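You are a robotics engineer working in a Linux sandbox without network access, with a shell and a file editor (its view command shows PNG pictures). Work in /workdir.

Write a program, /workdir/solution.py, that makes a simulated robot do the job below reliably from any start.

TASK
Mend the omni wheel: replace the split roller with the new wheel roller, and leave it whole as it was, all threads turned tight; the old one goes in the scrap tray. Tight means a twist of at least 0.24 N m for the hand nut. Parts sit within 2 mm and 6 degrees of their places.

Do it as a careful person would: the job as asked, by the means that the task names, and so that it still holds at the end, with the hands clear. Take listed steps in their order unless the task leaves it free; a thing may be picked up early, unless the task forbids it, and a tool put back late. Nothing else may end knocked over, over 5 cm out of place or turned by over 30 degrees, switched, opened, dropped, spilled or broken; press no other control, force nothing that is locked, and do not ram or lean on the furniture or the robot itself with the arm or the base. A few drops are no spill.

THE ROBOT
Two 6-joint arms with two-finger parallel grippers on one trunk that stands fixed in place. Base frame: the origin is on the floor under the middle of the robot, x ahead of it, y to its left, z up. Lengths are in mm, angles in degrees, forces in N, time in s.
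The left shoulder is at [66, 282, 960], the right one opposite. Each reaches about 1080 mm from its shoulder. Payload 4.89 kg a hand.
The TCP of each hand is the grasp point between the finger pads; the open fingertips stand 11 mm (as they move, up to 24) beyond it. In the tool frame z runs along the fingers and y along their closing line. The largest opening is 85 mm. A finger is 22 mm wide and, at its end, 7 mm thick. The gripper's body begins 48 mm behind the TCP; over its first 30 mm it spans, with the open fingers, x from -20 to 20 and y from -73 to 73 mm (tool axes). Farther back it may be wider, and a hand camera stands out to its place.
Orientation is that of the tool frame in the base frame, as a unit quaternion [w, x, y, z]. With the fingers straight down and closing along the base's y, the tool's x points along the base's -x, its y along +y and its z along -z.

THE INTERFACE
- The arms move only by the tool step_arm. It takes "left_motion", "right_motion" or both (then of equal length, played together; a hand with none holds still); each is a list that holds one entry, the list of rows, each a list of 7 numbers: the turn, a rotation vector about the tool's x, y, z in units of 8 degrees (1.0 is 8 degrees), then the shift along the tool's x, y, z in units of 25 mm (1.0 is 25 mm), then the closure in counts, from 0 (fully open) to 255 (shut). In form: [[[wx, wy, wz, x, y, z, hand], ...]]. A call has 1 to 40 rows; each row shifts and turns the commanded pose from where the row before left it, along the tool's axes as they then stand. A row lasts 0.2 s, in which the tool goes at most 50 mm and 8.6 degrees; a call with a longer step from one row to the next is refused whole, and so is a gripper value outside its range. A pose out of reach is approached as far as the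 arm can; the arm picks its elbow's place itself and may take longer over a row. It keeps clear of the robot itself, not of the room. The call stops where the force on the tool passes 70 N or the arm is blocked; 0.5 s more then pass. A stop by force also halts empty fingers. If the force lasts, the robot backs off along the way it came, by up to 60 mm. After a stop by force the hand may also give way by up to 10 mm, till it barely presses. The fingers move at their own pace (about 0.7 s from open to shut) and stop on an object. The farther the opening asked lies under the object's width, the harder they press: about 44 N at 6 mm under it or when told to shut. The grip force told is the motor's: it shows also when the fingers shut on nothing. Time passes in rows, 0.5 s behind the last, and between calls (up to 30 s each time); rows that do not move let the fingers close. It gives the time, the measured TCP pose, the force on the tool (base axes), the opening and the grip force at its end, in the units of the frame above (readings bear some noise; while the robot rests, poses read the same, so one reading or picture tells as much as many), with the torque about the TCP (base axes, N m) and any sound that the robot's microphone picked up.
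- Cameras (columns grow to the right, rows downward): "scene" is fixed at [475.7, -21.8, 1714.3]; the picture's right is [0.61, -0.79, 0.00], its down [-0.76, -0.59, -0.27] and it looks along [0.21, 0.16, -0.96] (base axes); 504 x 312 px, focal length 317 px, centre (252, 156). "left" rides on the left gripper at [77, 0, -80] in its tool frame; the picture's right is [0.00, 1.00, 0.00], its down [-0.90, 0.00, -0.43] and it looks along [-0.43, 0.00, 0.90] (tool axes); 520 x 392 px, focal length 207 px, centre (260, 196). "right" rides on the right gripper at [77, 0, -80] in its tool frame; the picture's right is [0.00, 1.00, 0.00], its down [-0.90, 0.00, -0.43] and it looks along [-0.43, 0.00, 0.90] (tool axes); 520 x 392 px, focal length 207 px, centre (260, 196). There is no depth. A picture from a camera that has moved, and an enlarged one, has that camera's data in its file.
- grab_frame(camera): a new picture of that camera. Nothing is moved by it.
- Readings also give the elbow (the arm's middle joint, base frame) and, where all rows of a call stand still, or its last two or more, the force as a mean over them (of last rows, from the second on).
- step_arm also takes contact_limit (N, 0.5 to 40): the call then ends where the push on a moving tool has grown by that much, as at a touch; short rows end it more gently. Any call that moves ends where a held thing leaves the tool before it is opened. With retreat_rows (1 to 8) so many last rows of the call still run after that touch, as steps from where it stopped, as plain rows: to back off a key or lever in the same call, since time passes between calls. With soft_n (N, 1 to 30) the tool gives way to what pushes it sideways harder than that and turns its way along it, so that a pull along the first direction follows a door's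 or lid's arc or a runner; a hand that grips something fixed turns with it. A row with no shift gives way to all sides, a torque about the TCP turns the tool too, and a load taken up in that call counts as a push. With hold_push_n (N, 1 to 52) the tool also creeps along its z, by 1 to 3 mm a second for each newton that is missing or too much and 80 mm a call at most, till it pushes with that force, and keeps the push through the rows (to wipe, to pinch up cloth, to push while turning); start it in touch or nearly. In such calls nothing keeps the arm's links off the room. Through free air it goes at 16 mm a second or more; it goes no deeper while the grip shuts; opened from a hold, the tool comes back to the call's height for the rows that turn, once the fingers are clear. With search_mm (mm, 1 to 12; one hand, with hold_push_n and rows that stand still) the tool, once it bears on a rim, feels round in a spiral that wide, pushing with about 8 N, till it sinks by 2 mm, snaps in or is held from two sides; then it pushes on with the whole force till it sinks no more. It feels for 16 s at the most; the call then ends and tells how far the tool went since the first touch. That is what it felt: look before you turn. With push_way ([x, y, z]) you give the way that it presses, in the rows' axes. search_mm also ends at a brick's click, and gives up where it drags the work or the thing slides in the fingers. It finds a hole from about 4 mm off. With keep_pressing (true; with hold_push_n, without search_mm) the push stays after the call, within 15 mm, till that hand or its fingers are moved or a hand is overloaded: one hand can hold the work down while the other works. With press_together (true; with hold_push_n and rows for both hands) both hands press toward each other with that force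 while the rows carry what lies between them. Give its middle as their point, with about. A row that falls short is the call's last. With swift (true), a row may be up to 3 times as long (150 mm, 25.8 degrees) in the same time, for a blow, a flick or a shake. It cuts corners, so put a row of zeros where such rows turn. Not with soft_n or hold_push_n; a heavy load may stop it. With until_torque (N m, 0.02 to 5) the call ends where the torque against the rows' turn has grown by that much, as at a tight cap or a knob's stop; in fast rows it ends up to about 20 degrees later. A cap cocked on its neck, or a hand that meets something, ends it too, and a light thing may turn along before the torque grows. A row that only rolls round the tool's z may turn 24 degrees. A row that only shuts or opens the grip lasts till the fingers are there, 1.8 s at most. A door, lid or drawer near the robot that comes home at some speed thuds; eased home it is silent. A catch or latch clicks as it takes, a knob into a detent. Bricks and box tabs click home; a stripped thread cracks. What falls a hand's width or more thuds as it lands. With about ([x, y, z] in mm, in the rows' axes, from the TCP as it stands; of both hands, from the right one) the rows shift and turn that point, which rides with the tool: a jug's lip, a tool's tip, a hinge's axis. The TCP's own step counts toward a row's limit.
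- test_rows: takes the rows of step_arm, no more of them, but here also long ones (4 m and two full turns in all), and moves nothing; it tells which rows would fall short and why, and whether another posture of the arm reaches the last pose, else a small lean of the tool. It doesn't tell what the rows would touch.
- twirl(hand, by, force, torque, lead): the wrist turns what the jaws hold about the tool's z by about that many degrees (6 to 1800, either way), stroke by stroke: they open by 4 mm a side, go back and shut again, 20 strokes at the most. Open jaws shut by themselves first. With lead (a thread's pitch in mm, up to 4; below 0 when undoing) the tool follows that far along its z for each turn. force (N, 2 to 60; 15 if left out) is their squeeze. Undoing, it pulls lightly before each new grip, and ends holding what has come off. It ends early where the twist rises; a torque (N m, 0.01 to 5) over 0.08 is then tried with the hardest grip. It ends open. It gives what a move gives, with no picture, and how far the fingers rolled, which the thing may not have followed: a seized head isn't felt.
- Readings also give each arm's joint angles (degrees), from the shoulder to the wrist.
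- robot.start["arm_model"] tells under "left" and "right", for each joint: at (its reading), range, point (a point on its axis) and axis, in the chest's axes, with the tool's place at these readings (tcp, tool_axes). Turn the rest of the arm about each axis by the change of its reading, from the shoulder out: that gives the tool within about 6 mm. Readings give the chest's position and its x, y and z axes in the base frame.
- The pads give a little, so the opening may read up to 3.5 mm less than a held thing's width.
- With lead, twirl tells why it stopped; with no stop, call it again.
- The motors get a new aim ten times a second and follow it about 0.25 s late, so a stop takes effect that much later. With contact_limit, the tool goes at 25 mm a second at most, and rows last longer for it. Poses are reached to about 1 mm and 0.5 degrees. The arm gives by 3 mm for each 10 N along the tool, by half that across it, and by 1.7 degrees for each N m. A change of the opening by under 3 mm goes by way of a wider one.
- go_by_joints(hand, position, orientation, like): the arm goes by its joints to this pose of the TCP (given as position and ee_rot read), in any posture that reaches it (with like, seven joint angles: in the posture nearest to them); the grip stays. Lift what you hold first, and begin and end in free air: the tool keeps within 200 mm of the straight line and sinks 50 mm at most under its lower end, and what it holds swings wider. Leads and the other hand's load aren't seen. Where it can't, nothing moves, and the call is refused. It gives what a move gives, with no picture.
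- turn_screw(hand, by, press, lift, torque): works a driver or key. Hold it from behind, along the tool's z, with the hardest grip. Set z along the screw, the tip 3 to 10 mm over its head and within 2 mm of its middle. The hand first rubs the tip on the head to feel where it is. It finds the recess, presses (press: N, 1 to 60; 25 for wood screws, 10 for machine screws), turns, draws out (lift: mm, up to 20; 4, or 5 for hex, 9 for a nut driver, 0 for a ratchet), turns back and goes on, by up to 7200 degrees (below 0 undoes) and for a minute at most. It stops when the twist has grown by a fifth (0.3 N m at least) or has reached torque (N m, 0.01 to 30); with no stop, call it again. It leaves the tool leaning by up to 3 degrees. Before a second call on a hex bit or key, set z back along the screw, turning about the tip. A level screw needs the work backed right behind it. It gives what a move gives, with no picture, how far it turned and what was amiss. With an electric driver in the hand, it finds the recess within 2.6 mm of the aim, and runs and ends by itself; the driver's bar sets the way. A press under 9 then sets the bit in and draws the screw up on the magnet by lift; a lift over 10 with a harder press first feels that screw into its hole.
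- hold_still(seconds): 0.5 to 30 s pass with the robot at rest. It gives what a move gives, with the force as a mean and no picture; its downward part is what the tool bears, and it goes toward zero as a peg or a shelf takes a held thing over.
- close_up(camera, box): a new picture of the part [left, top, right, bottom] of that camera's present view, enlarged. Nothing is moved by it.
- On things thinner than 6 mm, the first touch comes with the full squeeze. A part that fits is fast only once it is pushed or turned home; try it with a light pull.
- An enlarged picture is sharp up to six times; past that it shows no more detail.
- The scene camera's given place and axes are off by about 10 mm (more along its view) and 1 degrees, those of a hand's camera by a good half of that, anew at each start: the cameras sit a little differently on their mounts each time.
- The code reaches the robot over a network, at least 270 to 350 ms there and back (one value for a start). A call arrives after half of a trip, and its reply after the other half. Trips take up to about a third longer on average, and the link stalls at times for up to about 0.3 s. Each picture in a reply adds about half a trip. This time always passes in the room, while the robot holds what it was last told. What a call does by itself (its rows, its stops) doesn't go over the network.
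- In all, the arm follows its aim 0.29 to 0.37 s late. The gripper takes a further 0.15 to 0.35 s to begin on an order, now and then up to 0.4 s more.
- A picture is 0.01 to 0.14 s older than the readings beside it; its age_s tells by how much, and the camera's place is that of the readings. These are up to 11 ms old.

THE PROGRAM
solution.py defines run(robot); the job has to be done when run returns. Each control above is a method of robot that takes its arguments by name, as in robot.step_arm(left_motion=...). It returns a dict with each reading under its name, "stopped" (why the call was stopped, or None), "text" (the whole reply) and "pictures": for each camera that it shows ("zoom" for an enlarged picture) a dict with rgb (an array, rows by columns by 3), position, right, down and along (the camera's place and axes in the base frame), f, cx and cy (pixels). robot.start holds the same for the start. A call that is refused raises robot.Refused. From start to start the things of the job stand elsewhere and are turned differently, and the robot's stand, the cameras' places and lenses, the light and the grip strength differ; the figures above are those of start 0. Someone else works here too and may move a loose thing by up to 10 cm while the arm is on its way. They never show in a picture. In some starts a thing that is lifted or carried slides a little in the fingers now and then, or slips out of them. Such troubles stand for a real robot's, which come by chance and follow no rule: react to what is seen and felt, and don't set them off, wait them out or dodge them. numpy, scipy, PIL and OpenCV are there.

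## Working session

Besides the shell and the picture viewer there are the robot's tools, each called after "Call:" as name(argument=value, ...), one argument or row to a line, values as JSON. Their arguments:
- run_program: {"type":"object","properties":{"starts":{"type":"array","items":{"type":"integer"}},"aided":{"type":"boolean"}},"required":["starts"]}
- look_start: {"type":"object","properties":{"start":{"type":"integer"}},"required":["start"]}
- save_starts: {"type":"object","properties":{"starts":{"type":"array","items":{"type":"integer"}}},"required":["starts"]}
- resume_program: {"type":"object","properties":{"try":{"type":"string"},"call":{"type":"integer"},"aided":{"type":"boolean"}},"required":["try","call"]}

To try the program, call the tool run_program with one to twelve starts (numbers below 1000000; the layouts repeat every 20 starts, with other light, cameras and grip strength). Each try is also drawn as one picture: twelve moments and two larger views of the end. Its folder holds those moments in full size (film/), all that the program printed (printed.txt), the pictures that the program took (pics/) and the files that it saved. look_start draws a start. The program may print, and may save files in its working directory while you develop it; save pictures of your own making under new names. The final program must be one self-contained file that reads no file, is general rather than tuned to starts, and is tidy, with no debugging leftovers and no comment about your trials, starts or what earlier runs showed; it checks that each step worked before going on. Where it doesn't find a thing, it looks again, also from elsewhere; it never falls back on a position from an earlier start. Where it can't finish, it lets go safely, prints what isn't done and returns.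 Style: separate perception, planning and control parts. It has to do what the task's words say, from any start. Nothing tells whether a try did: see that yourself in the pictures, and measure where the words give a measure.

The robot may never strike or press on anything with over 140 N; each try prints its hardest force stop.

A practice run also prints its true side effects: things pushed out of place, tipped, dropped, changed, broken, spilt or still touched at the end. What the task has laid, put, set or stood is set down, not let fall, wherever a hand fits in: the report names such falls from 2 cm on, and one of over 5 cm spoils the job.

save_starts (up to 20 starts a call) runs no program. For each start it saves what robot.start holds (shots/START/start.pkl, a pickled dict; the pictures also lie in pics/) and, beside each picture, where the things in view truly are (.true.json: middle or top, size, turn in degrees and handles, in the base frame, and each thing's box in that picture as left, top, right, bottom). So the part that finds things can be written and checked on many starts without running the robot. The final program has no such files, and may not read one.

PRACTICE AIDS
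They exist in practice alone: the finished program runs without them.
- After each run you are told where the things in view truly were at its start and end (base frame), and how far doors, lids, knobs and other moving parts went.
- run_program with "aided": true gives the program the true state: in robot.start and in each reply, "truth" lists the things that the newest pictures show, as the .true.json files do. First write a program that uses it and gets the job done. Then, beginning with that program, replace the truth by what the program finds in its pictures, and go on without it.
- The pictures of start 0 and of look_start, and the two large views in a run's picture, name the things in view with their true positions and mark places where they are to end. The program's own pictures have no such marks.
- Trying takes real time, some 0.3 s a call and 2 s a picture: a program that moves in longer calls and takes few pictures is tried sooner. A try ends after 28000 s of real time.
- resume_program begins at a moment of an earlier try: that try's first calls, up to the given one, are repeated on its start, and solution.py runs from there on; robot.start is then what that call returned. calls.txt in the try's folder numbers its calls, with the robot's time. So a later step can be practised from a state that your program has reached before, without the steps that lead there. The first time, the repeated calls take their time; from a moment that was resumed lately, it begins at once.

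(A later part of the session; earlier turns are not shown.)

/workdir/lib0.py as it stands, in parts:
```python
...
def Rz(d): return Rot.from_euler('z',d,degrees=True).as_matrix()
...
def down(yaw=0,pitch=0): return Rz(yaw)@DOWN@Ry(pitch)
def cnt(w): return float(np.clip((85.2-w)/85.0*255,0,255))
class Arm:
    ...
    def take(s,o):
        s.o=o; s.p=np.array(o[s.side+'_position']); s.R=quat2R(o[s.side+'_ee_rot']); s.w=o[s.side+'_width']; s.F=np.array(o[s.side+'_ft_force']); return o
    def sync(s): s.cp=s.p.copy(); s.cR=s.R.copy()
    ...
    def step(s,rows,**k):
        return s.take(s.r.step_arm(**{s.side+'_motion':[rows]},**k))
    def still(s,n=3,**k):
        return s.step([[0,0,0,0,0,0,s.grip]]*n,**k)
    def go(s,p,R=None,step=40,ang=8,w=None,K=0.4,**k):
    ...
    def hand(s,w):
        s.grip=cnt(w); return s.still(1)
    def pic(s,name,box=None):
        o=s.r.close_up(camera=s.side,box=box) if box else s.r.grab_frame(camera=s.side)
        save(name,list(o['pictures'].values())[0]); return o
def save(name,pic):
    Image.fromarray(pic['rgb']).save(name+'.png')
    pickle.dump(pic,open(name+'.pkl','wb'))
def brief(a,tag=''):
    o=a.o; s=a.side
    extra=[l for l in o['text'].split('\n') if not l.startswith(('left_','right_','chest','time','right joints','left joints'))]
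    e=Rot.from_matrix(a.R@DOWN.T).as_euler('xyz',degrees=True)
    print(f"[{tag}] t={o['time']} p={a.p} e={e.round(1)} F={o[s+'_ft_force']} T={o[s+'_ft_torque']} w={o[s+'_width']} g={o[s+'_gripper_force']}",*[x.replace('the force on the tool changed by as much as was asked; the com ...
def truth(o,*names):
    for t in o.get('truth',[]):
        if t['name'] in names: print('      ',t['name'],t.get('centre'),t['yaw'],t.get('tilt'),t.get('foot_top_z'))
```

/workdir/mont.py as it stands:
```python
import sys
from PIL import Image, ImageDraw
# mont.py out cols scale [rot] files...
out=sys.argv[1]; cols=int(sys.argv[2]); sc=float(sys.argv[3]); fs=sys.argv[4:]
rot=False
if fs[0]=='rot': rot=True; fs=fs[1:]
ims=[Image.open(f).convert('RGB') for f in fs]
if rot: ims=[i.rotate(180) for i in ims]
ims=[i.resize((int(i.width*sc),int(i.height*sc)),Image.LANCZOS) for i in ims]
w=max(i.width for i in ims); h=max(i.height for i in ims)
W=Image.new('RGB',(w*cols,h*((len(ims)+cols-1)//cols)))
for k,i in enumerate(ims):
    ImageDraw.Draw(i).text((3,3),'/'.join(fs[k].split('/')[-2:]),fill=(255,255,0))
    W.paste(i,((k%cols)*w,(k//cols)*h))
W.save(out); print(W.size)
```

Call:
resume_program(
  try="005_start1",
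  call=2,
  aided=true,
)

```text
start 1: the program ran to its end; ended at 189 s after 8 calls; force stops 0; side effects: none; picture: runs/006_start1/film.png
truly, at the start (base frame, mm): wheel roller middle [642.0, -30.0, 764.0], turned -45.0 degrees; wheel roller middle [686.0, -48.0, 764.0], turned 0.0 degrees; wheel roller middle [730.0, -30.0, 764.0], turned 45.0 degrees; wheel roller middle [748.0, 14.0, 764.0], turned 90.0 degrees; wheel roller middle [730.0, 58.0, 764.0], turned 135.0 degrees; wheel roller middle [686.0, 76.0, 764.0], turned 180.0 degrees; wheel roller middle [642.0, 58.0, 764.0], turned -135.0 degrees; wheel roller middle [827.0, 3.0, 757.0], turned -120.0 degrees; wheel cover middle [686.0, 14.0, 776.0], turned -135.0 degrees; drive sprocket middle [686.0, 14.0, 793.0], turned -135.0 degrees; hand nut middle [686.0, 14.0, 808.0], turned -135.0 degrees; hub cap middle [686.0, 14.0, 824.0], turned -135.0 degrees; split roller middle [624.0, 14.0, 764.0], turned -90.0 degrees; omni scrap top [595.0, -122.0, 744.0], turned -169.0 degrees; wheel leaflet middle [866.0, -207.0, 873.0], turned -144.0 degrees; wheel hub middle [686.0, 14.0, 789.0], turned -135.0 degrees
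truly, at the end (base frame, mm): wheel roller middle [643.0, -31.0, 764.0], turned -43.0 degrees; wheel roller middle [688.0, -48.0, 764.0], turned 2.0 degrees; wheel roller middle [731.0, -28.0, 764.0], turned 47.0 degrees; wheel roller middle [748.0, 16.0, 764.0], turned 92.0 degrees; wheel roller middle [728.0, 59.0, 764.0], turned 137.0 degrees; wheel roller middle [684.0, 76.0, 764.0], turned -178.0 degrees; wheel roller middle [641.0, 57.0, 764.0], turned -133.0 degrees; wheel roller middle [827.0, 3.0, 757.0], turned -120.0 degrees; wheel cover middle [686.0, 14.0, 776.0], turned -133.0 degrees; drive sprocket middle [686.0, 14.0, 793.0], turned -133.0 degrees; hand nut middle [686.0, 14.0, 808.0], turned -133.0 degrees; hub cap middle [686.0, 14.0, 824.0], turned -140.0 degrees; split roller middle [624.0, 13.0, 764.0], turned -88.0 degrees; omni scrap top [595.0, -122.0, 744.0], turned -169.0 degrees; wheel hub middle [686.0, 14.0, 789.0], turned -133.0 degrees; roller cradle middle [828.0, 3.0, 749.0], turned -120.0 degrees
[twirl] t=52.4 p=[685.2  14.3 842.2] e=[ -0.   -0.3 -46.7] F=[-0.4, 0.7, 0.6] T=[-0.01, 0.02, -0.01] w=33.8 g=0.1 fingers rolled: -360.0 strokes: 5
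       hand nut [686.0, 14.0, 808.0] -133.0 0 [801.0, 815.0]
       hub cap [686.0, 14.0, 824.0] 121.0 0 [817.0, 831.0]
       wheel hub [686.0, 14.0, 789.0] -133.0 0 [752.0, 825.0]
[twirl] t=87.3 p=[685.5  14.7 842.7] e=[  0.    0.3 132.2] F=[0.2, -0.5, 1.2] T=[-0.01, -0.01, 0.0] w=33.0 g=0.0 fingers rolled: -360.0 strokes: 4
       hand nut [686.0, 14.0, 808.0] -133.0 0 [801.0, 815.0]
       hub cap [686.0, 14.0, 824.0] 13.0 0 [817.0, 831.0]
       wheel hub [686.0, 14.0, 789.0] -133.0 0 [752.0, 825.0]
[twirl] t=152.8 p=[685.9  14.3 844.3] e=[  0.2  -0.1 -82.6] F=[-0.2, 0.2, -0.2] T=[0.03, -0.02, 0.0] w=33.0 g=0.1 fingers rolled: -324.0 strokes: 7
       hand nut [686.0, 14.0, 808.0] -133.0 0 [801.0, 815.0]
       hub cap [686.0, 14.0, 824.0] -32.0 0 [817.0, 831.0]
       wheel hub [686.0, 14.0, 789.0] -133.0 0 [752.0, 825.0]
[twirl] t=187.9 p=[685.7  14.5 845. ] e=[-0.2  0.2 96.6] F=[0.2, -0.9, -0.1] T=[0.02, -0.03, 0.0] w=33.0 g=0.0 fingers rolled: -360.0 strokes: 4
       hand nut [686.0, 14.0, 808.0] -133.0 0 [801.0, 815.0]
       hub cap [686.0, 14.0, 824.0] -140.0 0 [817.0, 831.0]
       wheel hub [686.0, 14.0, 789.0] -133.0 0 [752.0, 825.0]
```

```bash
cd /workdir; cat > main.py <<'E'
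def run(robot):
    a=Arm(robot,'left')
    C=np.array([686,14,0.]); R=down(-45); Z=[173,130,347,260]
    for i in range(8):
        s=1 if i%2 else -1
        a.step([[0,0,s*1.0,0,0,-0.15/25,255]]*8); brief(a,'twist'); truth(a.o,'hub cap','wheel hub')
    truth(a.pic('cap',Z),'hub cap','wheel hub')
E
cat lib0.py main.py > solution.py
```

```text
(no output)
```

Call:
resume_program(
  try="005_start1",
  call=4,
  aided=true,
)

```text
start 1: the program ran to its end; ended at 30 s after 9 calls; force stops 0; side effects: omni cap is still touched; picture: runs/007_start1/film.png
truly, at the start (base frame, mm): wheel roller middle [642.0, -30.0, 764.0], turned -45.0 degrees; wheel roller middle [686.0, -48.0, 764.0], turned 0.0 degrees; wheel roller middle [730.0, -30.0, 764.0], turned 45.0 degrees; wheel roller middle [748.0, 14.0, 764.0], turned 90.0 degrees; wheel roller middle [730.0, 58.0, 764.0], turned 135.0 degrees; wheel roller middle [686.0, 76.0, 764.0], turned 180.0 degrees; wheel roller middle [642.0, 58.0, 764.0], turned -135.0 degrees; wheel roller middle [827.0, 3.0, 757.0], turned -120.0 degrees; wheel cover middle [686.0, 14.0, 776.0], turned -135.0 degrees; drive sprocket middle [686.0, 14.0, 793.0], turned -135.0 degrees; hand nut middle [686.0, 14.0, 808.0], turned -135.0 degrees; hub cap middle [686.0, 14.0, 824.0], turned -135.0 degrees; split roller middle [624.0, 14.0, 764.0], turned -90.0 degrees; omni scrap top [595.0, -122.0, 744.0], turned -169.0 degrees; wheel leaflet middle [866.0, -207.0, 873.0], turned -144.0 degrees; wheel hub middle [686.0, 14.0, 789.0], turned -135.0 degrees
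truly, at the end (base frame, mm): wheel roller middle [641.0, -28.0, 769.0], turned -47.0 degrees; wheel roller middle [684.0, -48.0, 769.0], turned -2.0 degrees; wheel roller middle [728.0, -31.0, 768.0], turned 43.0 degrees; wheel roller middle [748.0, 12.0, 767.0], turned 88.0 degrees; wheel roller middle [731.0, 57.0, 767.0], turned 133.0 degrees; wheel roller middle [688.0, 76.0, 767.0], turned 178.0 degrees; wheel roller middle [643.0, 60.0, 768.0], turned -137.0 degrees; wheel roller middle [827.0, 3.0, 757.0], turned -120.0 degrees; wheel cover middle [686.0, 14.0, 780.0], turned -137.0 degrees; drive sprocket middle [686.0, 15.0, 797.0], turned -137.0 degrees; hand nut middle [686.0, 15.0, 812.0], turned -137.0 degrees; hub cap middle [687.0, 15.0, 828.0], turned -147.0 degrees; split roller middle [624.0, 16.0, 769.0], turned -92.0 degrees; omni scrap top [595.0, -122.0, 744.0], turned -169.0 degrees; wheel hub middle [686.0, 15.0, 793.0], turned -137.0 degrees; roller cradle middle [828.0, 3.0, 749.0], turned -120.0 degrees
[twist] t=10.8 p=[686.2  14.4 841.6] e=[ 0.   0.1 18.8] F=[-0.8, 0.3, -0.2] T=[0.04, 0.01, -0.03] w=21.6 g=40.3
       hub cap [686.0, 14.0, 824.0] -80.0 0 [817.0, 831.0]
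       wheel hub [686.0, 14.0, 789.0] -133.0 0 [752.0, 826.0]
[twist] t=13.3 p=[686.1  14.4 841.6] e=[ -0.3   0.  -45. ] F=[-0.9, -2.2, -0.3] T=[-0.08, -0.02, 0.04] w=21.6 g=39.9
       hub cap [686.0, 14.0, 824.0] -144.0 0 [817.0, 831.0]
       wheel hub [686.0, 14.0, 789.0] -137.0 0 [752.0, 826.0]
[twist] t=15.9 p=[686.1  14.6 841.7] e=[-0.1  0.2 18.6] F=[-0.8, -2.6, -0.8] T=[-0.06, 0.04, 0.0] w=21.6 g=40.1
       hub cap [686.0, 14.0, 824.0] -85.0 0 [817.0, 832.0]
       wheel hub [686.0, 14.0, 789.0] -133.0 0 [752.0, 826.0]
[twist] t=18.6 p=[686.5  14.1 842.1] e=[ -0.1  -0.  -45.2] F=[-0.8, -1.8, -4.3] T=[-0.04, 0.01, 0.05] w=21.6 g=39.6
       hub cap [686.0, 14.0, 824.0] -147.0 0 [817.0, 832.0]
       wheel hub [686.0, 14.0, 789.0] -137.0 0 [752.0, 827.0]
[twist] t=21.2 p=[686.5  14.3 843.4] e=[ 0.   0.1 19.1] F=[-0.8, -1.3, -4.6] T=[-0.03, 0.01, -0.06] w=21.6 g=40.5
       hub cap [686.0, 14.0, 825.0] -85.0 0 [818.0, 833.0]
       wheel hub [686.0, 14.0, 790.0] -133.0 0 [753.0, 827.0]
[twist] t=23.8 p=[686.8  13.8 844.6] e=[ -0.3   0.  -45. ] F=[0.2, -1.4, -3.2] T=[-0.05, 0.03, 0.02] w=21.6 g=39.9
       hub cap [686.0, 14.0, 827.0] -147.0 0 [820.0, 834.0]
       wheel hub [686.0, 14.0, 792.0] -137.0 0 [754.0, 829.0]
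[twist] t=26.4 p=[687.   15.2 844.5] e=[-0.2  0.3 18.8] F=[-1.0, -2.2, -5.6] T=[-0.12, 0.06, -0.03] w=21.6 g=39.8
       hub cap [687.0, 15.0, 827.0] -85.0 1 [819.0, 834.0]
       wheel hub [686.0, 15.0, 792.0] -133.0 1 [753.0, 830.0]
[twist] t=29.1 p=[687.2  15.  845.7] e=[ -0.3  -0.2 -45.2] F=[-0.1, -0.8, -6.0] T=[-0.07, -0.02, 0.01] w=21.6 g=40.0
       hub cap [687.0, 15.0, 828.0] -147.0 1 [820.0, 835.0]
       wheel hub [686.0, 15.0, 793.0] -137.0 1 [754.0, 831.0]
       hub cap [687.0, 15.0, 828.0] -147.0 1 [820.0, 835.0]
       wheel hub [686.0, 15.0, 793.0] -137.0 1 [754.0, 831.0]
```

```bash
cd /workdir; cat > main.py <<'E'
def tipd(w): return float(np.interp(w,[0,14,28,36,45,57,70,85],[24,24.3,23.9,23.2,21.9,19.5,16,11]))
def run(robot):
    a=Arm(robot,'left'); b=Arm(robot,'right')
    C=np.array([686,14,0.]); Z=[173,130,347,260]
    phi=45; R=down(phi-180); Rb=down(phi,-47); u=Rz(phi)@[1,0,0]
    corner=C+[0,0,777]-8*u
    P=corner-Rb@[11,0,tipd(64)]
    b.go([550,-150,1050],Rb,w=64); brief(b,'b0')
    b.go(P-40*u+[0,0,80],Rb); brief(b,'b1')
    b.go(P+[0,0,8],Rb,step=15); brief(b,'b2'); b.pic('b2')
    b.go(P+[0,0,-8],Rb,step=1,contact_limit=3); brief(b,'b3')
    b.still(6,hold_push_n=15,keep_pressing=True,push_way=list(Rb.T@[0,0,-1.])); brief(b,'b4'); truth(b.o,'hub cap','wheel hub')
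    a.go(C+[0,0,1000],R,w=36); brief(a,'above')
    a.go(C+[0,0,880],R); brief(a,'above')
    a.go(C+[0,0,841],R,step=5,contact_limit=5); brief(a,'at cap')
    a.hand(0); brief(a,'grip'); a.still(4); brief(a,'grip')
    a.pic('cap_held',Z); b.pic('b5')
    save('sc',robot.grab_frame(camera='scene')['pictures']['scene'])
    for i in range(12):
        a.go(a.cp+[0,0,1.5],K=0); brief(a,'pull'); print('   other',a.o['right_ft_force']); truth(a.o,'hub cap','wheel hub')
    b.pic('b6')
    a.go(C+[0,0,890],R); brief(a,'up'); truth(a.pic('cap_up',Z),'hub cap'); b.pic('b7',[173,160,347,290])
E
cat lib0.py main.py > solution.py
```

```text
(no output)
```

Call:
run_program(
  starts=[1],
  aided=true,
)

```text
start 1: the program ran to its end; ended at 45 s after 30 calls; force stops 0; side effects: omni cover is still touched; omni cap is still touched; picture: runs/008_start1/film.png
truly, at the start (base frame, mm): wheel roller middle [642.0, -30.0, 764.0], turned -45.0 degrees; wheel roller middle [686.0, -48.0, 764.0], turned 0.0 degrees; wheel roller middle [730.0, -30.0, 764.0], turned 45.0 degrees; wheel roller middle [748.0, 14.0, 764.0], turned 90.0 degrees; wheel roller middle [730.0, 58.0, 764.0], turned 135.0 degrees; wheel roller middle [686.0, 76.0, 764.0], turned 180.0 degrees; wheel roller middle [642.0, 58.0, 764.0], turned -135.0 degrees; wheel roller middle [827.0, 3.0, 757.0], turned -120.0 degrees; wheel cover middle [686.0, 14.0, 776.0], turned -135.0 degrees; drive sprocket middle [686.0, 14.0, 793.0], turned -135.0 degrees; hand nut middle [686.0, 14.0, 808.0], turned -135.0 degrees; hub cap middle [686.0, 14.0, 824.0], turned -135.0 degrees; split roller middle [624.0, 14.0, 764.0], turned -90.0 degrees; omni scrap top [595.0, -122.0, 744.0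], turned -169.0 degrees; wheel leaflet middle [866.0, -207.0, 873.0], turned -144.0 degrees; wheel hub middle [686.0, 14.0, 789.0], turned -135.0 degrees
truly, at the end (base frame, mm): wheel roller middle [642.0, -29.0, 764.0], turned -45.0 degrees; wheel roller middle [686.0, -48.0, 764.0], turned 0.0 degrees; wheel roller middle [730.0, -30.0, 764.0], turned 45.0 degrees; wheel roller middle [748.0, 14.0, 764.0], turned 90.0 degrees; wheel roller middle [730.0, 58.0, 764.0], turned 135.0 degrees; wheel roller middle [686.0, 76.0, 764.0], turned 180.0 degrees; wheel roller middle [642.0, 58.0, 764.0], turned -135.0 degrees; wheel roller middle [827.0, 3.0, 757.0], turned -120.0 degrees; wheel cover middle [686.0, 14.0, 776.0], turned -135.0 degrees; drive sprocket middle [686.0, 14.0, 793.0], turned -135.0 degrees; hand nut middle [686.0, 14.0, 808.0], turned -135.0 degrees; hub cap middle [685.0, 13.0, 873.0], turned -135.0 degrees; split roller middle [624.0, 14.0, 764.0], turned -90.0 degrees; omni scrap top [595.0, -122.0, 744.0], turned -169.0 degrees; wheel hub middle [686.0, 14.0, 789.0], turned -135.0 degrees; roller cradle middle [828.0, 3.0, 749.0], turned -120.0 degrees
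 -135. ] F=[0.6, -0.6, -0.7] T=[-0.02, -0.04, 0.02] w=22.0 g=39.7
   other [-0.3, 0.4, 14.4]
       hub cap [685.0, 15.0, 830.0] -135.0 0 [822.0, 837.0]
       wheel hub [686.0, 14.0, 789.0] -135.0 0 [752.0, 826.0]
[pull] t=33.8 p=[684.8  14.8 849.8] e=[   0.     0.4 -135. ] F=[-0.8, -0.6, 0.1] T=[-0.02, 0.0, 0.03] w=22.0 g=39.3
   other [-1.0, 0.5, 15.5]
       hub cap [685.0, 15.0, 832.0] -135.0 0 [825.0, 840.0]
       wheel hub [686.0, 14.0, 789.0] -135.0 0 [752.0, 826.0]
[pull] t=34.9 p=[684.7  15.6 851. ] e=[   0.     0.4 -135. ] F=[0.2, 0.6, 0.1] T=[0.0, 0.02, 0.01] w=22.0 g=39.5
   other [0.4, 0.1, 14.1]
       hub cap [685.0, 16.0, 834.0] -135.0 0 [826.0, 841.0]
       wheel hub [686.0, 14.0, 789.0] -135.0 0 [752.0, 826.0]
[pull] t=36.1 p=[684.3  14.8 852.2] e=[   0.     0.4 -135. ] F=[0.3, -1.2, 0.9] T=[-0.02, 0.0, 0.0] w=22.0 g=39.3
   other [-1.3, 0.2, 15.2]
       hub cap [685.0, 15.0, 835.0] -135.0 0 [827.0, 842.0]
       wheel hub [686.0, 14.0, 789.0] -135.0 0 [752.0, 826.0]
[pull] t=37.3 p=[685.2  14.2 853.3] e=[   0.     0.4 -135. ] F=[0.7, 0.1, -0.3] T=[0.01, -0.02, -0.05] w=22.0 g=40.3
   other [-0.4, -0.8, 14.4]
       hub cap [685.0, 14.0, 836.0] -135.0 0 [829.0, 843.0]
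       wheel hub [686.0, 14.0, 789.0] -135.0 0 [752.0, 826.0]
[pull] t=38.5 p=[685.2  14.  855.6] e=[   0.     0.4 -135. ] F=[0.4, -0.8, 0.8] T=[0.0, -0.01, 0.02] w=22.0 g=39.7
   other [-0.7, -0.3, 15.2]
       hub cap [686.0, 14.0, 838.0] -135.0 0 [831.0, 846.0]
       wheel hub [686.0, 14.0, 789.0] -135.0 0 [752.0, 826.0]
[pull] t=39.8 p=[685.1  13.9 857. ] e=[   0.     0.4 -135. ] F=[-0.6, -0.3, 0.0] T=[0.0, 0.0, 0.0] w=22.0 g=40.0
   other [-0.4, 0.0, 14.8]
       hub cap [685.0, 14.0, 840.0] -135.0 0 [832.0, 847.0]
       wheel hub [686.0, 14.0, 789.0] -135.0 0 [752.0, 826.0]
[pull] t=41.0 p=[684.8  13.8 858.2] e=[   0.     0.4 -135. ] F=[0.2, -0.7, 0.0] T=[0.02, -0.02, 0.04] w=22.0 g=39.5
   other [-0.3, -0.3, 14.7]
       hub cap [685.0, 14.0, 841.0] -135.0 0 [834.0, 848.0]
       wheel hub [686.0, 14.0, 789.0] -135.0 0 [752.0, 826.0]
[pull] t=42.2 p=[684.6  13.7 860.4] e=[   0.1    0.5 -135. ] F=[0.1, -0.2, 0.3] T=[0.0, 0.0, 0.0] w=22.0 g=39.7
   other [-0.3, -0.3, 14.2]
       hub cap [685.0, 14.0, 843.0] -135.0 0 [836.0, 850.0]
       wheel hub [686.0, 14.0, 789.0] -135.0 0 [752.0, 826.0]
[up] t=44.0 p=[684.7  12.7 890.1] e=[   0.     0.4 -135. ] F=[0.1, -0.6, 0.2] T=[-0.04, -0.03, 0.0] w=22.0 g=39.7
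       hub cap [685.0, 13.0, 873.0] -135.0 0 [865.0, 880.0]
```

```bash
cd /workdir/runs/008_start1; head -28 printed.txt | cut -c1-200; tail -3 calls.txt; python3 ../../mont.py ../../v/a.png 3 1.1 rot b2.png b5.png cap_held.png cap_up.png b7.png sc.png
```

```text
[b0] t=2.6 p=[ 547.1 -151.1 1050.1] e=[ -0.2 -47.1  45.1] F=[-0.3, -0.1, -0.5] T=[0.03, 0.0, -0.02] w=64.4 g=0.1
[b1] t=4.8 p=[646.8 -19.7 878.9] e=[  0.2 -47.1  45. ] F=[0.4, -0.2, 0.7] T=[0.02, 0.0, -0.01] w=64.4 g=0.1
[b2] t=7.0 p=[676.4   4.1 802.8] e=[  0.2 -47.2  44.8] F=[-0.5, 0.4, 0.3] T=[0.01, -0.02, 0.05] w=64.4 g=0.0
[b3] t=11.2 p=[679.4   2.9 794.4] e=[ -0.1 -46.7  45. ] F=[0.4, 0.8, 2.1] T=[0.01, 0.0, -0.01] w=64.4 g=0.4 stopped in row 13 (right hand): TOUCH
[b4] t=13.4 p=[679.2   3.3 793.3] e=[  0.9 -47.2  44.4] F=[0.0, -0.1, 14.4] T=[0.41, 0.28, 0.07] w=65.4 g=3.3
       hub cap [686.0, 14.0, 824.0] -135.0 0 [817.0, 831.0]
       wheel hub [686.0, 14.0, 789.0] -135.0 0 [752.0, 826.0]
[above] t=17.8 p=[ 685.5   14.7 1000.3] e=[  -0.2   -0.2 -135.1] F=[-1.0, 0.0, 0.5] T=[-0.02, 0.01, 0.0] w=35.7 g=0.0
[above] t=19.6 p=[687.7  12.6 881.1] e=[   0.2   -0.1 -135. ] F=[-0.2, -0.4, 0.0] T=[0.0, 0.0, 0.0] w=35.7 g=0.0
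[at cap] t=22.2 p=[685.5  14.3 841.1] e=[   0.2   -0.1 -135. ] F=[0.9, 0.2, -0.4] T=[0.0, 0.0, 0.0] w=35.7 g=0.0
[grip] t=24.0 p=[685.5  14.2 841.5] e=[   0.1    0.5 -135. ] F=[1.9, 1.1, 0.2] T=[-0.04, -0.02, 0.0] w=22.0 g=39.9
[grip] t=25.8 p=[685.4  14.2 841.5] e=[   0.1    0.5 -135. ] F=[0.9, 0.8, 0.3] T=[0.02, -0.02, 0.04] w=22.0 g=39.7
[pull] t=28.9 p=[684.8  14.4 841.7] e=[   0.3    0.5 -135. ] F=[3.5, -0.9, -3.6] T=[-0.04, -0.12, 0.0] w=22.0 g=39.9
   other [-0.4, 0.4, 15.2]
       hub cap [685.0, 14.0, 824.0] -135.0 0 [817.0, 832.0]
       wheel hub [686.0, 14.0, 789.0] -135.0 1 [751.0, 826.0]
[pull] t=30.1 p=[684.8  14.4 841.7] e=[   0.2    0.4 -135. ] F=[0.7, -0.3, -5.7] T=[-0.05, -0.12, 0.02] w=22.0 g=39.4
   other [-0.9, 0.5, 15.8]
       hub cap [685.0, 14.0, 824.0] -135.0 0 [817.0, 832.0]
       wheel hub [686.0, 14.0, 789.0] -135.0 0 [752.0, 826.0]
[pull] t=31.3 p=[685.3  14.7 846.5] e=[   0.2    0.3 -135. ] F=[1.0, -1.4, -0.3] T=[-0.04, -0.01, 0.01] w=22.0 g=39.9 heard: pop
   other [0.4, 1.2, 14.1]
       hub cap [686.0, 15.0, 829.0] -135.0 0 [822.0, 837.0]
       wheel hub [686.0, 14.0, 789.0] -135.0 0 [752.0, 826.0]
[pull] t=32.5 p=[685.   14.6 847.3] e=[   0.1    0.5 -135. ] F=[0.6, -0.6, -0.7] T=[-0.02, -0.04, 0.02] w=22.0 g=39.7
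   other [-0.3, 0.4, 14.4]
       hub cap [685.0, 15.0, 830.0] -135.0 0 [822.0, 837.0]
       wheel hub [686.0, 14.0, 789.0] -135.0 0 [752.0, 826.0]
28 44.0 s step_arm
29 44.3 s close_up
30 45.0 s close_up
(1716, 862)
```

View /workdir/v/a.png

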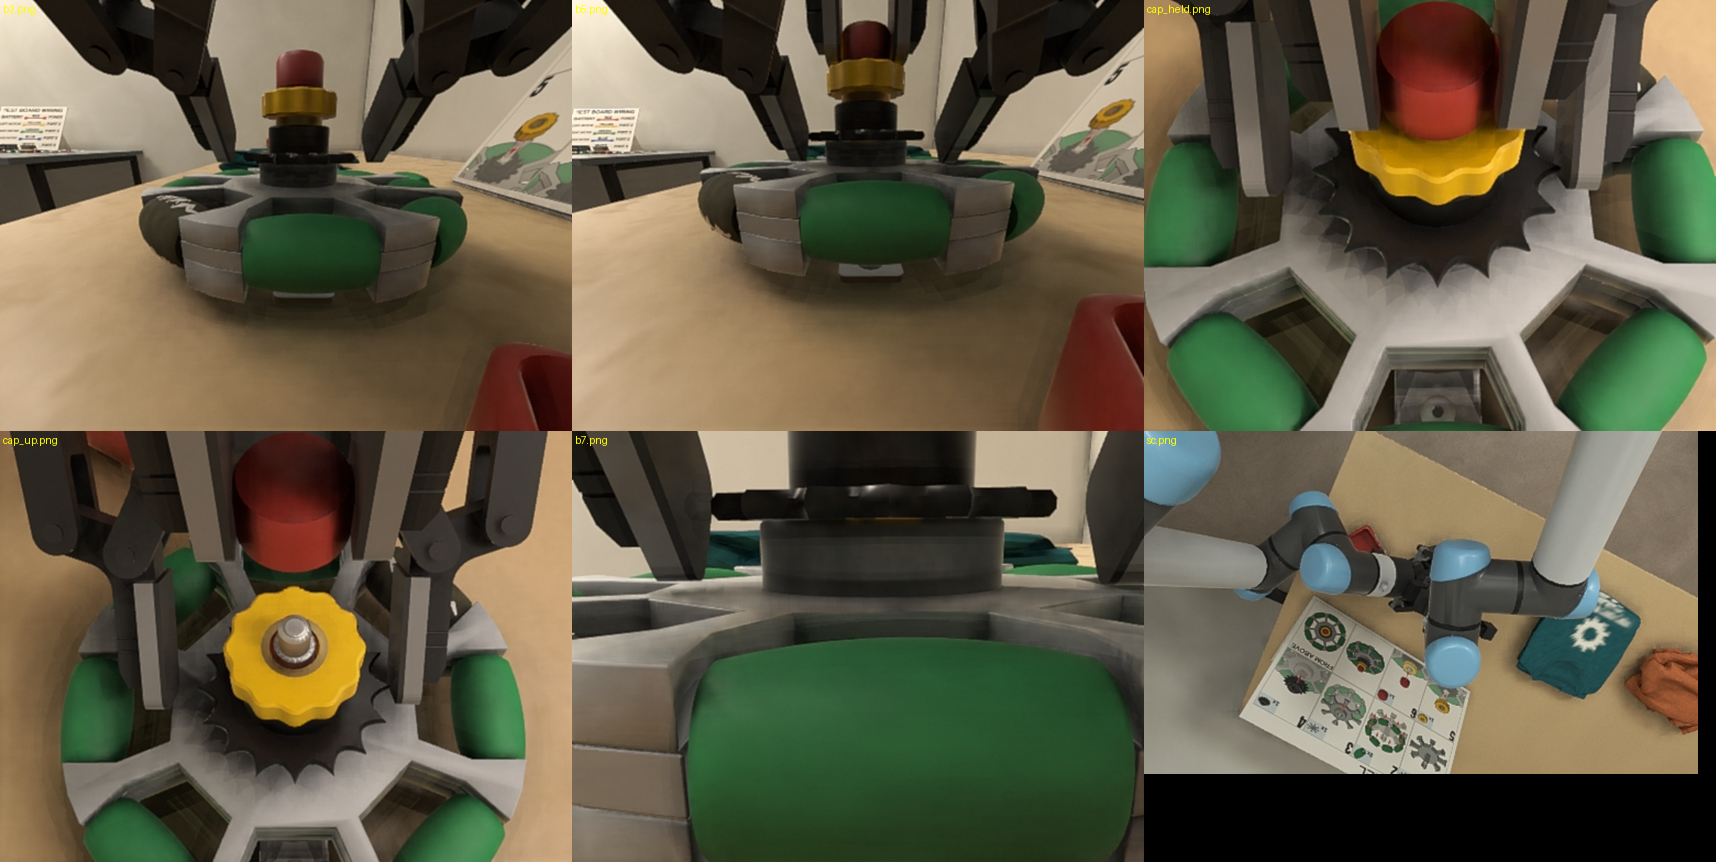

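```bash
cd /workdir; cat >> lib0.py <<'E'
def tipd(w): return float(np.interp(w,[0,14,28,36,45,57,70,85],[24,24.3,23.9,23.2,21.9,19.5,16,11]))
E
cat > main.py <<'E'
def run(robot):
    a=Arm(robot,'left'); b=Arm(robot,'right'); b.grip=cnt(64)
    C=np.array([686,14,0.]); Z=[173,130,347,260]
    phi=45; u=Rz(phi)@[1,0,0]
    P=C+[-60,110,0]
    R=down(-45)
    a.go(P+[0,0,890],R)
    b.go(b.cp+[0,0,10]); b.go(b.cp-90*u+[0,0,30],w=85); brief(b,'back')
    a.go(P+[0,0,775],R); 
    a.go(P+[0,0,758],R,step=1,contact_limit=3); brief(a,'set')
    a.hand(36); a.go(P+[0,0,890],R); truth(a.pic('cap_set'),'hub cap')
    a.go(C+[0,0,890],R,w=50); a.pic('nut0',Z)
    a.go(C+[0,0,827],R,step=10); brief(a,'at nut')
    for i in range(6):
        o=a.take(robot.twirl(hand='left',by=-360,force=30,lead=-2)); brief(a,'twirl'); truth(b.pic(f'nut{i+1}',[200,150,320,240]),'hand nut','wheel hub')
        if a.w<38: break
E
cat lib0.py main.py > solution.py
```

```text
(no output)
```

Call:
resume_program(
  try="008_start1",
  call=28,
  aided=true,
)

```text
start 1: the program ran to its end; ended at 302 s after 23 calls; force stops 0; side effects: none; picture: runs/009_start1/film.png
truly, at the start (base frame, mm): wheel roller middle [642.0, -30.0, 764.0], turned -45.0 degrees; wheel roller middle [686.0, -48.0, 764.0], turned 0.0 degrees; wheel roller middle [730.0, -30.0, 764.0], turned 45.0 degrees; wheel roller middle [748.0, 14.0, 764.0], turned 90.0 degrees; wheel roller middle [730.0, 58.0, 764.0], turned 135.0 degrees; wheel roller middle [686.0, 76.0, 764.0], turned 180.0 degrees; wheel roller middle [642.0, 58.0, 764.0], turned -135.0 degrees; wheel roller middle [827.0, 3.0, 757.0], turned -120.0 degrees; wheel cover middle [686.0, 14.0, 776.0], turned -135.0 degrees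; drive sprocket middle [686.0, 14.0, 793.0], turned -135.0 degrees; hand nut middle [686.0, 14.0, 808.0], turned -135.0 degrees; hub cap middle [686.0, 14.0, 824.0], turned -135.0 degrees; split roller middle [624.0, 14.0, 764.0], turned -90.0 degrees; omni scrap top [595.0, -122.0, 744.0], turned -169.0 degrees; wheel leaflet middle [866.0, -207.0, 873.0], turned -144.0 degrees; wheel hub middle [686.0, 14.0, 789.0], turned -135.0 degrees
truly, at the end (base frame, mm): wheel roller middle [643.0, -31.0, 764.0], turned -44.0 degrees; wheel roller middle [687.0, -48.0, 764.0], turned 1.0 degrees; wheel roller middle [731.0, -29.0, 764.0], turned 46.0 degrees; wheel roller middle [748.0, 16.0, 764.0], turned 91.0 degrees; wheel roller middle [729.0, 59.0, 764.0], turned 136.0 degrees; wheel roller middle [685.0, 76.0, 764.0], turned -179.0 degrees; wheel roller middle [641.0, 57.0, 764.0], turned -134.0 degrees; wheel roller middle [827.0, 3.0, 757.0], turned -120.0 degrees; wheel cover middle [686.0, 14.0, 776.0], turned -134.0 degrees; drive sprocket middle [686.0, 14.0, 793.0], turned -134.0 degrees; hand nut middle [686.0, 14.0, 818.0], turned -139.0 degrees; hub cap middle [626.0, 124.0, 747.0], turned -45.0 degrees; split roller middle [624.0, 13.0, 764.0], turned -89.0 degrees; omni scrap top [595.0, -122.0, 744.0], turned -169.0 degrees; wheel hub middle [686.0, 14.0, 789.0], turned -134.0 degrees; scrap tray middle [595.0, -122.0, 753.0], turned -169.0 degrees
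[back] t=50.4 p=[617.5 -59.9 826. ] e=[  0.6 -47.3  44.6] F=[0.3, -0.2, 0.4] T=[0.0, -0.02, 0.03] w=85.0 g=0.0
[set] t=56.0 p=[626.4 124.1 764.6] e=[  0.    0.3 -45.2] F=[0.7, -0.8, 0.0] T=[0.0, 0.02, -0.01] w=21.9 g=39.9 stopped in row 16 (left hand): TOUCH
       hub cap [626.0, 124.0, 747.0] -45.0 0 [740.0, 755.0]
[at nut] t=65.1 p=[685.3  13.9 825.9] e=[ -0.3  -0.2 -45. ] F=[0.2, -0.6, 0.0] T=[0.0, -0.03, -0.01] w=50.0 g=0.2
[twirl] t=105.2 p=[686.1  14.4 829.2] e=[ -0.7   0.1 -45.2] F=[0.4, 0.1, 0.2] T=[0.02, 0.02, 0.01] w=53.7 g=0.0 fingers rolled: -360.0 strokes: 4
       hand nut [686.0, 14.0, 810.0] -136.0 0 [803.0, 817.0]
       wheel hub [686.0, 14.0, 789.0] -133.0 0 [752.0, 825.0]
[twirl] t=147.8 p=[686.1  14.6 832.1] e=[ -0.8  -0.1 -45.2] F=[0.7, 0.6, -1.0] T=[0.01, 0.02, 0.02] w=53.7 g=0.0 fingers rolled: -360.0 strokes: 4
       hand nut [686.0, 14.0, 811.0] -136.0 0 [804.0, 818.0]
       wheel hub [686.0, 14.0, 789.0] -133.0 0 [752.0, 825.0]
[twirl] t=190.3 p=[686.1  14.5 835.3] e=[ -0.7  -0.3 -45.7] F=[-0.1, -0.4, 0.4] T=[0.0, -0.01, -0.01] w=53.7 g=0.0 fingers rolled: -360.0 strokes: 4
       hand nut [686.0, 14.0, 813.0] -137.0 0 [806.0, 820.0]
       wheel hub [686.0, 14.0, 789.0] -134.0 0 [752.0, 825.0]
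[twirl] t=232.8 p=[685.8  14.4 838.4] e=[ -0.5  -0.3 -45.7] F=[0.4, 0.0, 0.3] T=[0.02, 0.0, -0.02] w=53.7 g=0.2 fingers rolled: -360.0 strokes: 4
       hand nut [686.0, 14.0, 815.0] -137.0 0 [808.0, 822.0]
       wheel hub [686.0, 14.0, 789.0] -133.0 0 [752.0, 825.0]
[twirl] t=273.8 p=[686.7  15.8 841.3] e=[ -1.6  -0.6 -46.3] F=[-0.1, 0.1, -0.2] T=[-0.05, 0.04, -0.02] w=53.7 g=0.0 fingers rolled: -360.0 strokes: 4
       hand nut [686.0, 14.0, 817.0] -138.0 0 [810.0, 824.0]
       wheel hub [686.0, 14.0, 789.0] -133.0 0 [752.0, 825.0]
[twirl] t=300.9 p=[687.   15.3 844.9] e=[  0.1   0.7 133.8] F=[-0.5, -1.2, 0.8] T=[-0.01, 0.01, 0.02] w=53.7 g=0.0 fingers rolled: -360.0 strokes: 3
       hand nut [686.0, 14.0, 818.0] -139.0 0 [811.0, 825.0]
       wheel hub [686.0, 14.0, 789.0] -134.0 0 [752.0, 825.0]
```

```bash
cd /workdir; tail -3 runs/009_start1/calls.txt; grep -c . runs/009_start1/calls.txt; cat > main.py <<'E'
def run(robot):
    a=Arm(robot,'left'); b=Arm(robot,'right')
    C=np.array([686,14,0.]); Z=[173,130,347,260]
    print(a.o['left_joint angles'])
    z=818-808+826
    a.go(C+[0,0,z],down(45),w=48); a.go(C+[0,0,z],down(-45)); a.go(C+[0,0,z],down(-135)); brief(a,'at'); print(a.o['left_joint angles'])
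    for i in range(8):
        a.hand(0); brief(a,'grip')
        a.step([[0,0,-22.5/8,0,0,-1.75/16/25,255]]*8); brief(a,'turned'); truth(a.o,'hand nut','wheel hub'); a.sync()
        p=a.p.copy()
        a.step([[0,0,0,0,0,-1.0/25,255]]*3+[[0,0,0,0,0,0,255]]*3); brief(a,'pull'); truth(b.pic(f'nut{i+1}',[200,150,320,240]),'hand nut','wheel hub')
        if a.F[2]>-1.5: break
        a.step([[0,0,0,0,0,1.0/25,255]]*3)
        a.hand(48)
        a.step([[0,0,22.5/8,0,0,0,a.grip]]*8); a.sync(); z+=0.875; a.go(C+[0,0,z],down(-135))
    a.sync()
    a.go(a.cp+[0,0,30],step=2); brief(a,'lift');truth(b.pic(f'nutup',[200,150,320,240]),'hand nut','wheel hub'); a.pic('nutup2',Z)
E
cat lib0.py main.py > solution.py
```

```text
49 274.1 s close_up
50 300.9 s twirl
51 301.3 s close_up
51
```

Call:
resume_program(
  try="009_start1",
  call=51,
  aided=true,
)

```text
start 1: the program ran to its end; ended at 324 s after 10 calls; force stops 0; side effects: omni nut is still touched; picture: runs/010_start1/film.png
truly, at the start (base frame, mm): wheel roller middle [642.0, -30.0, 764.0], turned -45.0 degrees; wheel roller middle [686.0, -48.0, 764.0], turned 0.0 degrees; wheel roller middle [730.0, -30.0, 764.0], turned 45.0 degrees; wheel roller middle [748.0, 14.0, 764.0], turned 90.0 degrees; wheel roller middle [730.0, 58.0, 764.0], turned 135.0 degrees; wheel roller middle [686.0, 76.0, 764.0], turned 180.0 degrees; wheel roller middle [642.0, 58.0, 764.0], turned -135.0 degrees; wheel roller middle [827.0, 3.0, 757.0], turned -120.0 degrees; wheel cover middle [686.0, 14.0, 776.0], turned -135.0 degrees; drive sprocket middle [686.0, 14.0, 793.0], turned -135.0 degrees; hand nut middle [686.0, 14.0, 808.0], turned -135.0 degrees; hub cap middle [686.0, 14.0, 824.0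], turned -135.0 degrees; split roller middle [624.0, 14.0, 764.0], turned -90.0 degrees; omni scrap top [595.0, -122.0, 744.0], turned -169.0 degrees; wheel leaflet middle [866.0, -207.0, 873.0], turned -144.0 degrees; wheel hub middle [686.0, 14.0, 789.0], turned -135.0 degrees
truly, at the end (base frame, mm): wheel roller middle [643.0, -30.0, 764.0], turned -44.0 degrees; wheel roller middle [687.0, -48.0, 764.0], turned 1.0 degrees; wheel roller middle [731.0, -29.0, 764.0], turned 46.0 degrees; wheel roller middle [748.0, 16.0, 764.0], turned 91.0 degrees; wheel roller middle [729.0, 59.0, 764.0], turned 136.0 degrees; wheel roller middle [685.0, 76.0, 764.0], turned -179.0 degrees; wheel roller middle [641.0, 57.0, 764.0], turned -134.0 degrees; wheel roller middle [827.0, 3.0, 757.0], turned -120.0 degrees; wheel cover middle [686.0, 14.0, 776.0], turned -134.0 degrees; drive sprocket middle [686.0, 14.0, 793.0], turned -134.0 degrees; hand nut middle [686.0, 15.0, 851.0], turned 41.0 degrees; hub cap middle [626.0, 124.0, 747.0], turned -45.0 degrees; split roller middle [624.0, 13.0, 764.0], turned -89.0 degrees; omni scrap top [595.0, -122.0, 744.0], turned -169.0 degrees; scrap tray middle [595.0, -122.0, 753.0], turned -169.0 degrees; wheel hub middle [686.0, 14.0, 789.0], turned -134.0 degrees
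[22.4, 42.5, 0.0, 76.1, 119.2, 89.6, 156.1]
[at] t=311.7 p=[685.7  14.3 836.5] e=[  -0.3   -0.  -134.7] F=[-0.6, -0.4, -0.1] T=[-0.04, -0.01, 0.01] w=47.4 g=0.0
[22.6, 43.3, 0.0, 75.7, 118.9, 90.1, -112.1]
[grip] t=313.5 p=[685.8  14.2 836.6] e=[  -0.3   -0.  -134.7] F=[0.7, -0.6, 0.2] T=[0.02, 0.02, -0.02] w=35.6 g=39.2
[turned] t=316.0 p=[685.9  14.7 836.8] e=[ 0.3  0.  45.2] F=[-0.2, -1.0, -1.0] T=[0.0, 0.02, -0.03] w=35.6 g=39.7
       hand nut [686.0, 15.0, 818.0] 41.0 0 [811.0, 826.0]
       wheel hub [686.0, 14.0, 789.0] -134.0 0 [752.0, 825.0]
[pull] t=318.2 p=[685.9  14.7 840.4] e=[ 0.3  0.  45. ] F=[-0.3, -0.3, -1.3] T=[0.02, -0.01, -0.01] w=35.6 g=39.9
       hand nut [686.0, 15.0, 822.0] 41.0 0 [815.0, 829.0]
       wheel hub [686.0, 14.0, 789.0] -134.0 0 [752.0, 825.0]
[lift] t=322.9 p=[685.7  14.6 869.7] e=[ 0.3  0.  45. ] F=[0.3, 0.9, -0.1] T=[-0.01, 0.0, 0.0] w=35.6 g=39.8
       hand nut [686.0, 15.0, 851.0] 41.0 0 [844.0, 858.0]
       wheel hub [686.0, 14.0, 789.0] -134.0 0 [752.0, 825.0]
```

```bash
cd /workdir/runs/; python3 ../mont.py ../v/a.png 3 1.1 rot 009_start1/nut1.png 009_start1/nut6.png 010_start1/nut1.png 010_start1/nutup.png 010_start1/nutup2.png 009_start1/nut0.png; ls -la --time-style=full-iso 00*/calls.txt 01*/calls.txt 00*/solution.py 01*/solution.py
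```

```text
(1716, 862)
-rw-r--r-- 1 agent agent  472 1970-01-01 00:00:00.000000000 +0000 002_start1/calls.txt
-rw-r--r-- 1 agent agent 2842 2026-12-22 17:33:48.209619961 +0000 002_start1/solution.py
-rw-r--r-- 1 agent agent  846 1970-01-01 00:00:00.000000000 +0000 003_start1/calls.txt
-rw-r--r-- 1 agent agent 4132 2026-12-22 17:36:44.255257470 +0000 003_start1/solution.py
-rw-r--r-- 1 agent agent 1273 1970-01-01 00:00:00.000000000 +0000 004_start1/calls.txt
-rw-r--r-- 1 agent agent 3529 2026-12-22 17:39:47.091985134 +0000 004_start1/solution.py
-rw-r--r-- 1 agent agent  479 1970-01-01 00:00:00.000000000 +0000 005_start1/calls.txt
-rw-r--r-- 1 agent agent 3988 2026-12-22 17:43:15.186342777 +0000 005_start1/solution.py
-rw-r--r-- 1 agent agent  171 1970-01-01 00:00:00.000000000 +0000 006_start1/calls.txt
-rw-r--r-- 1 agent agent 3414 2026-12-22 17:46:19.739068933 +0000 006_start1/solution.py
-rw-r--r-- 1 agent agent  234 1970-01-01 00:00:00.000000000 +0000 007_start1/calls.txt
-rw-r--r-- 1 agent agent 3444 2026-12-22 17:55:30.860121167 +0000 007_start1/solution.py
-rw-r--r-- 1 agent agent  565 1970-01-01 00:00:00.000000000 +0000 008_start1/calls.txt
-rw-r--r-- 1 agent agent 4414 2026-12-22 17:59:14.282693938 +0000 008_start1/solution.py
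-rw-r--r-- 1 agent agent  960 1970-01-01 00:00:00.000000000 +0000 009_start1/calls.txt
-rw-r--r-- 1 agent agent 3992 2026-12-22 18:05:00.254622541 +0000 009_start1/solution.py
-rw-r--r-- 1 agent agent 1160 1970-01-01 00:00:00.000000000 +0000 010_start1/calls.txt
-rw-r--r-- 1 agent agent 4224 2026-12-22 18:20:55.175001537 +0000 010_start1/solution.py
```

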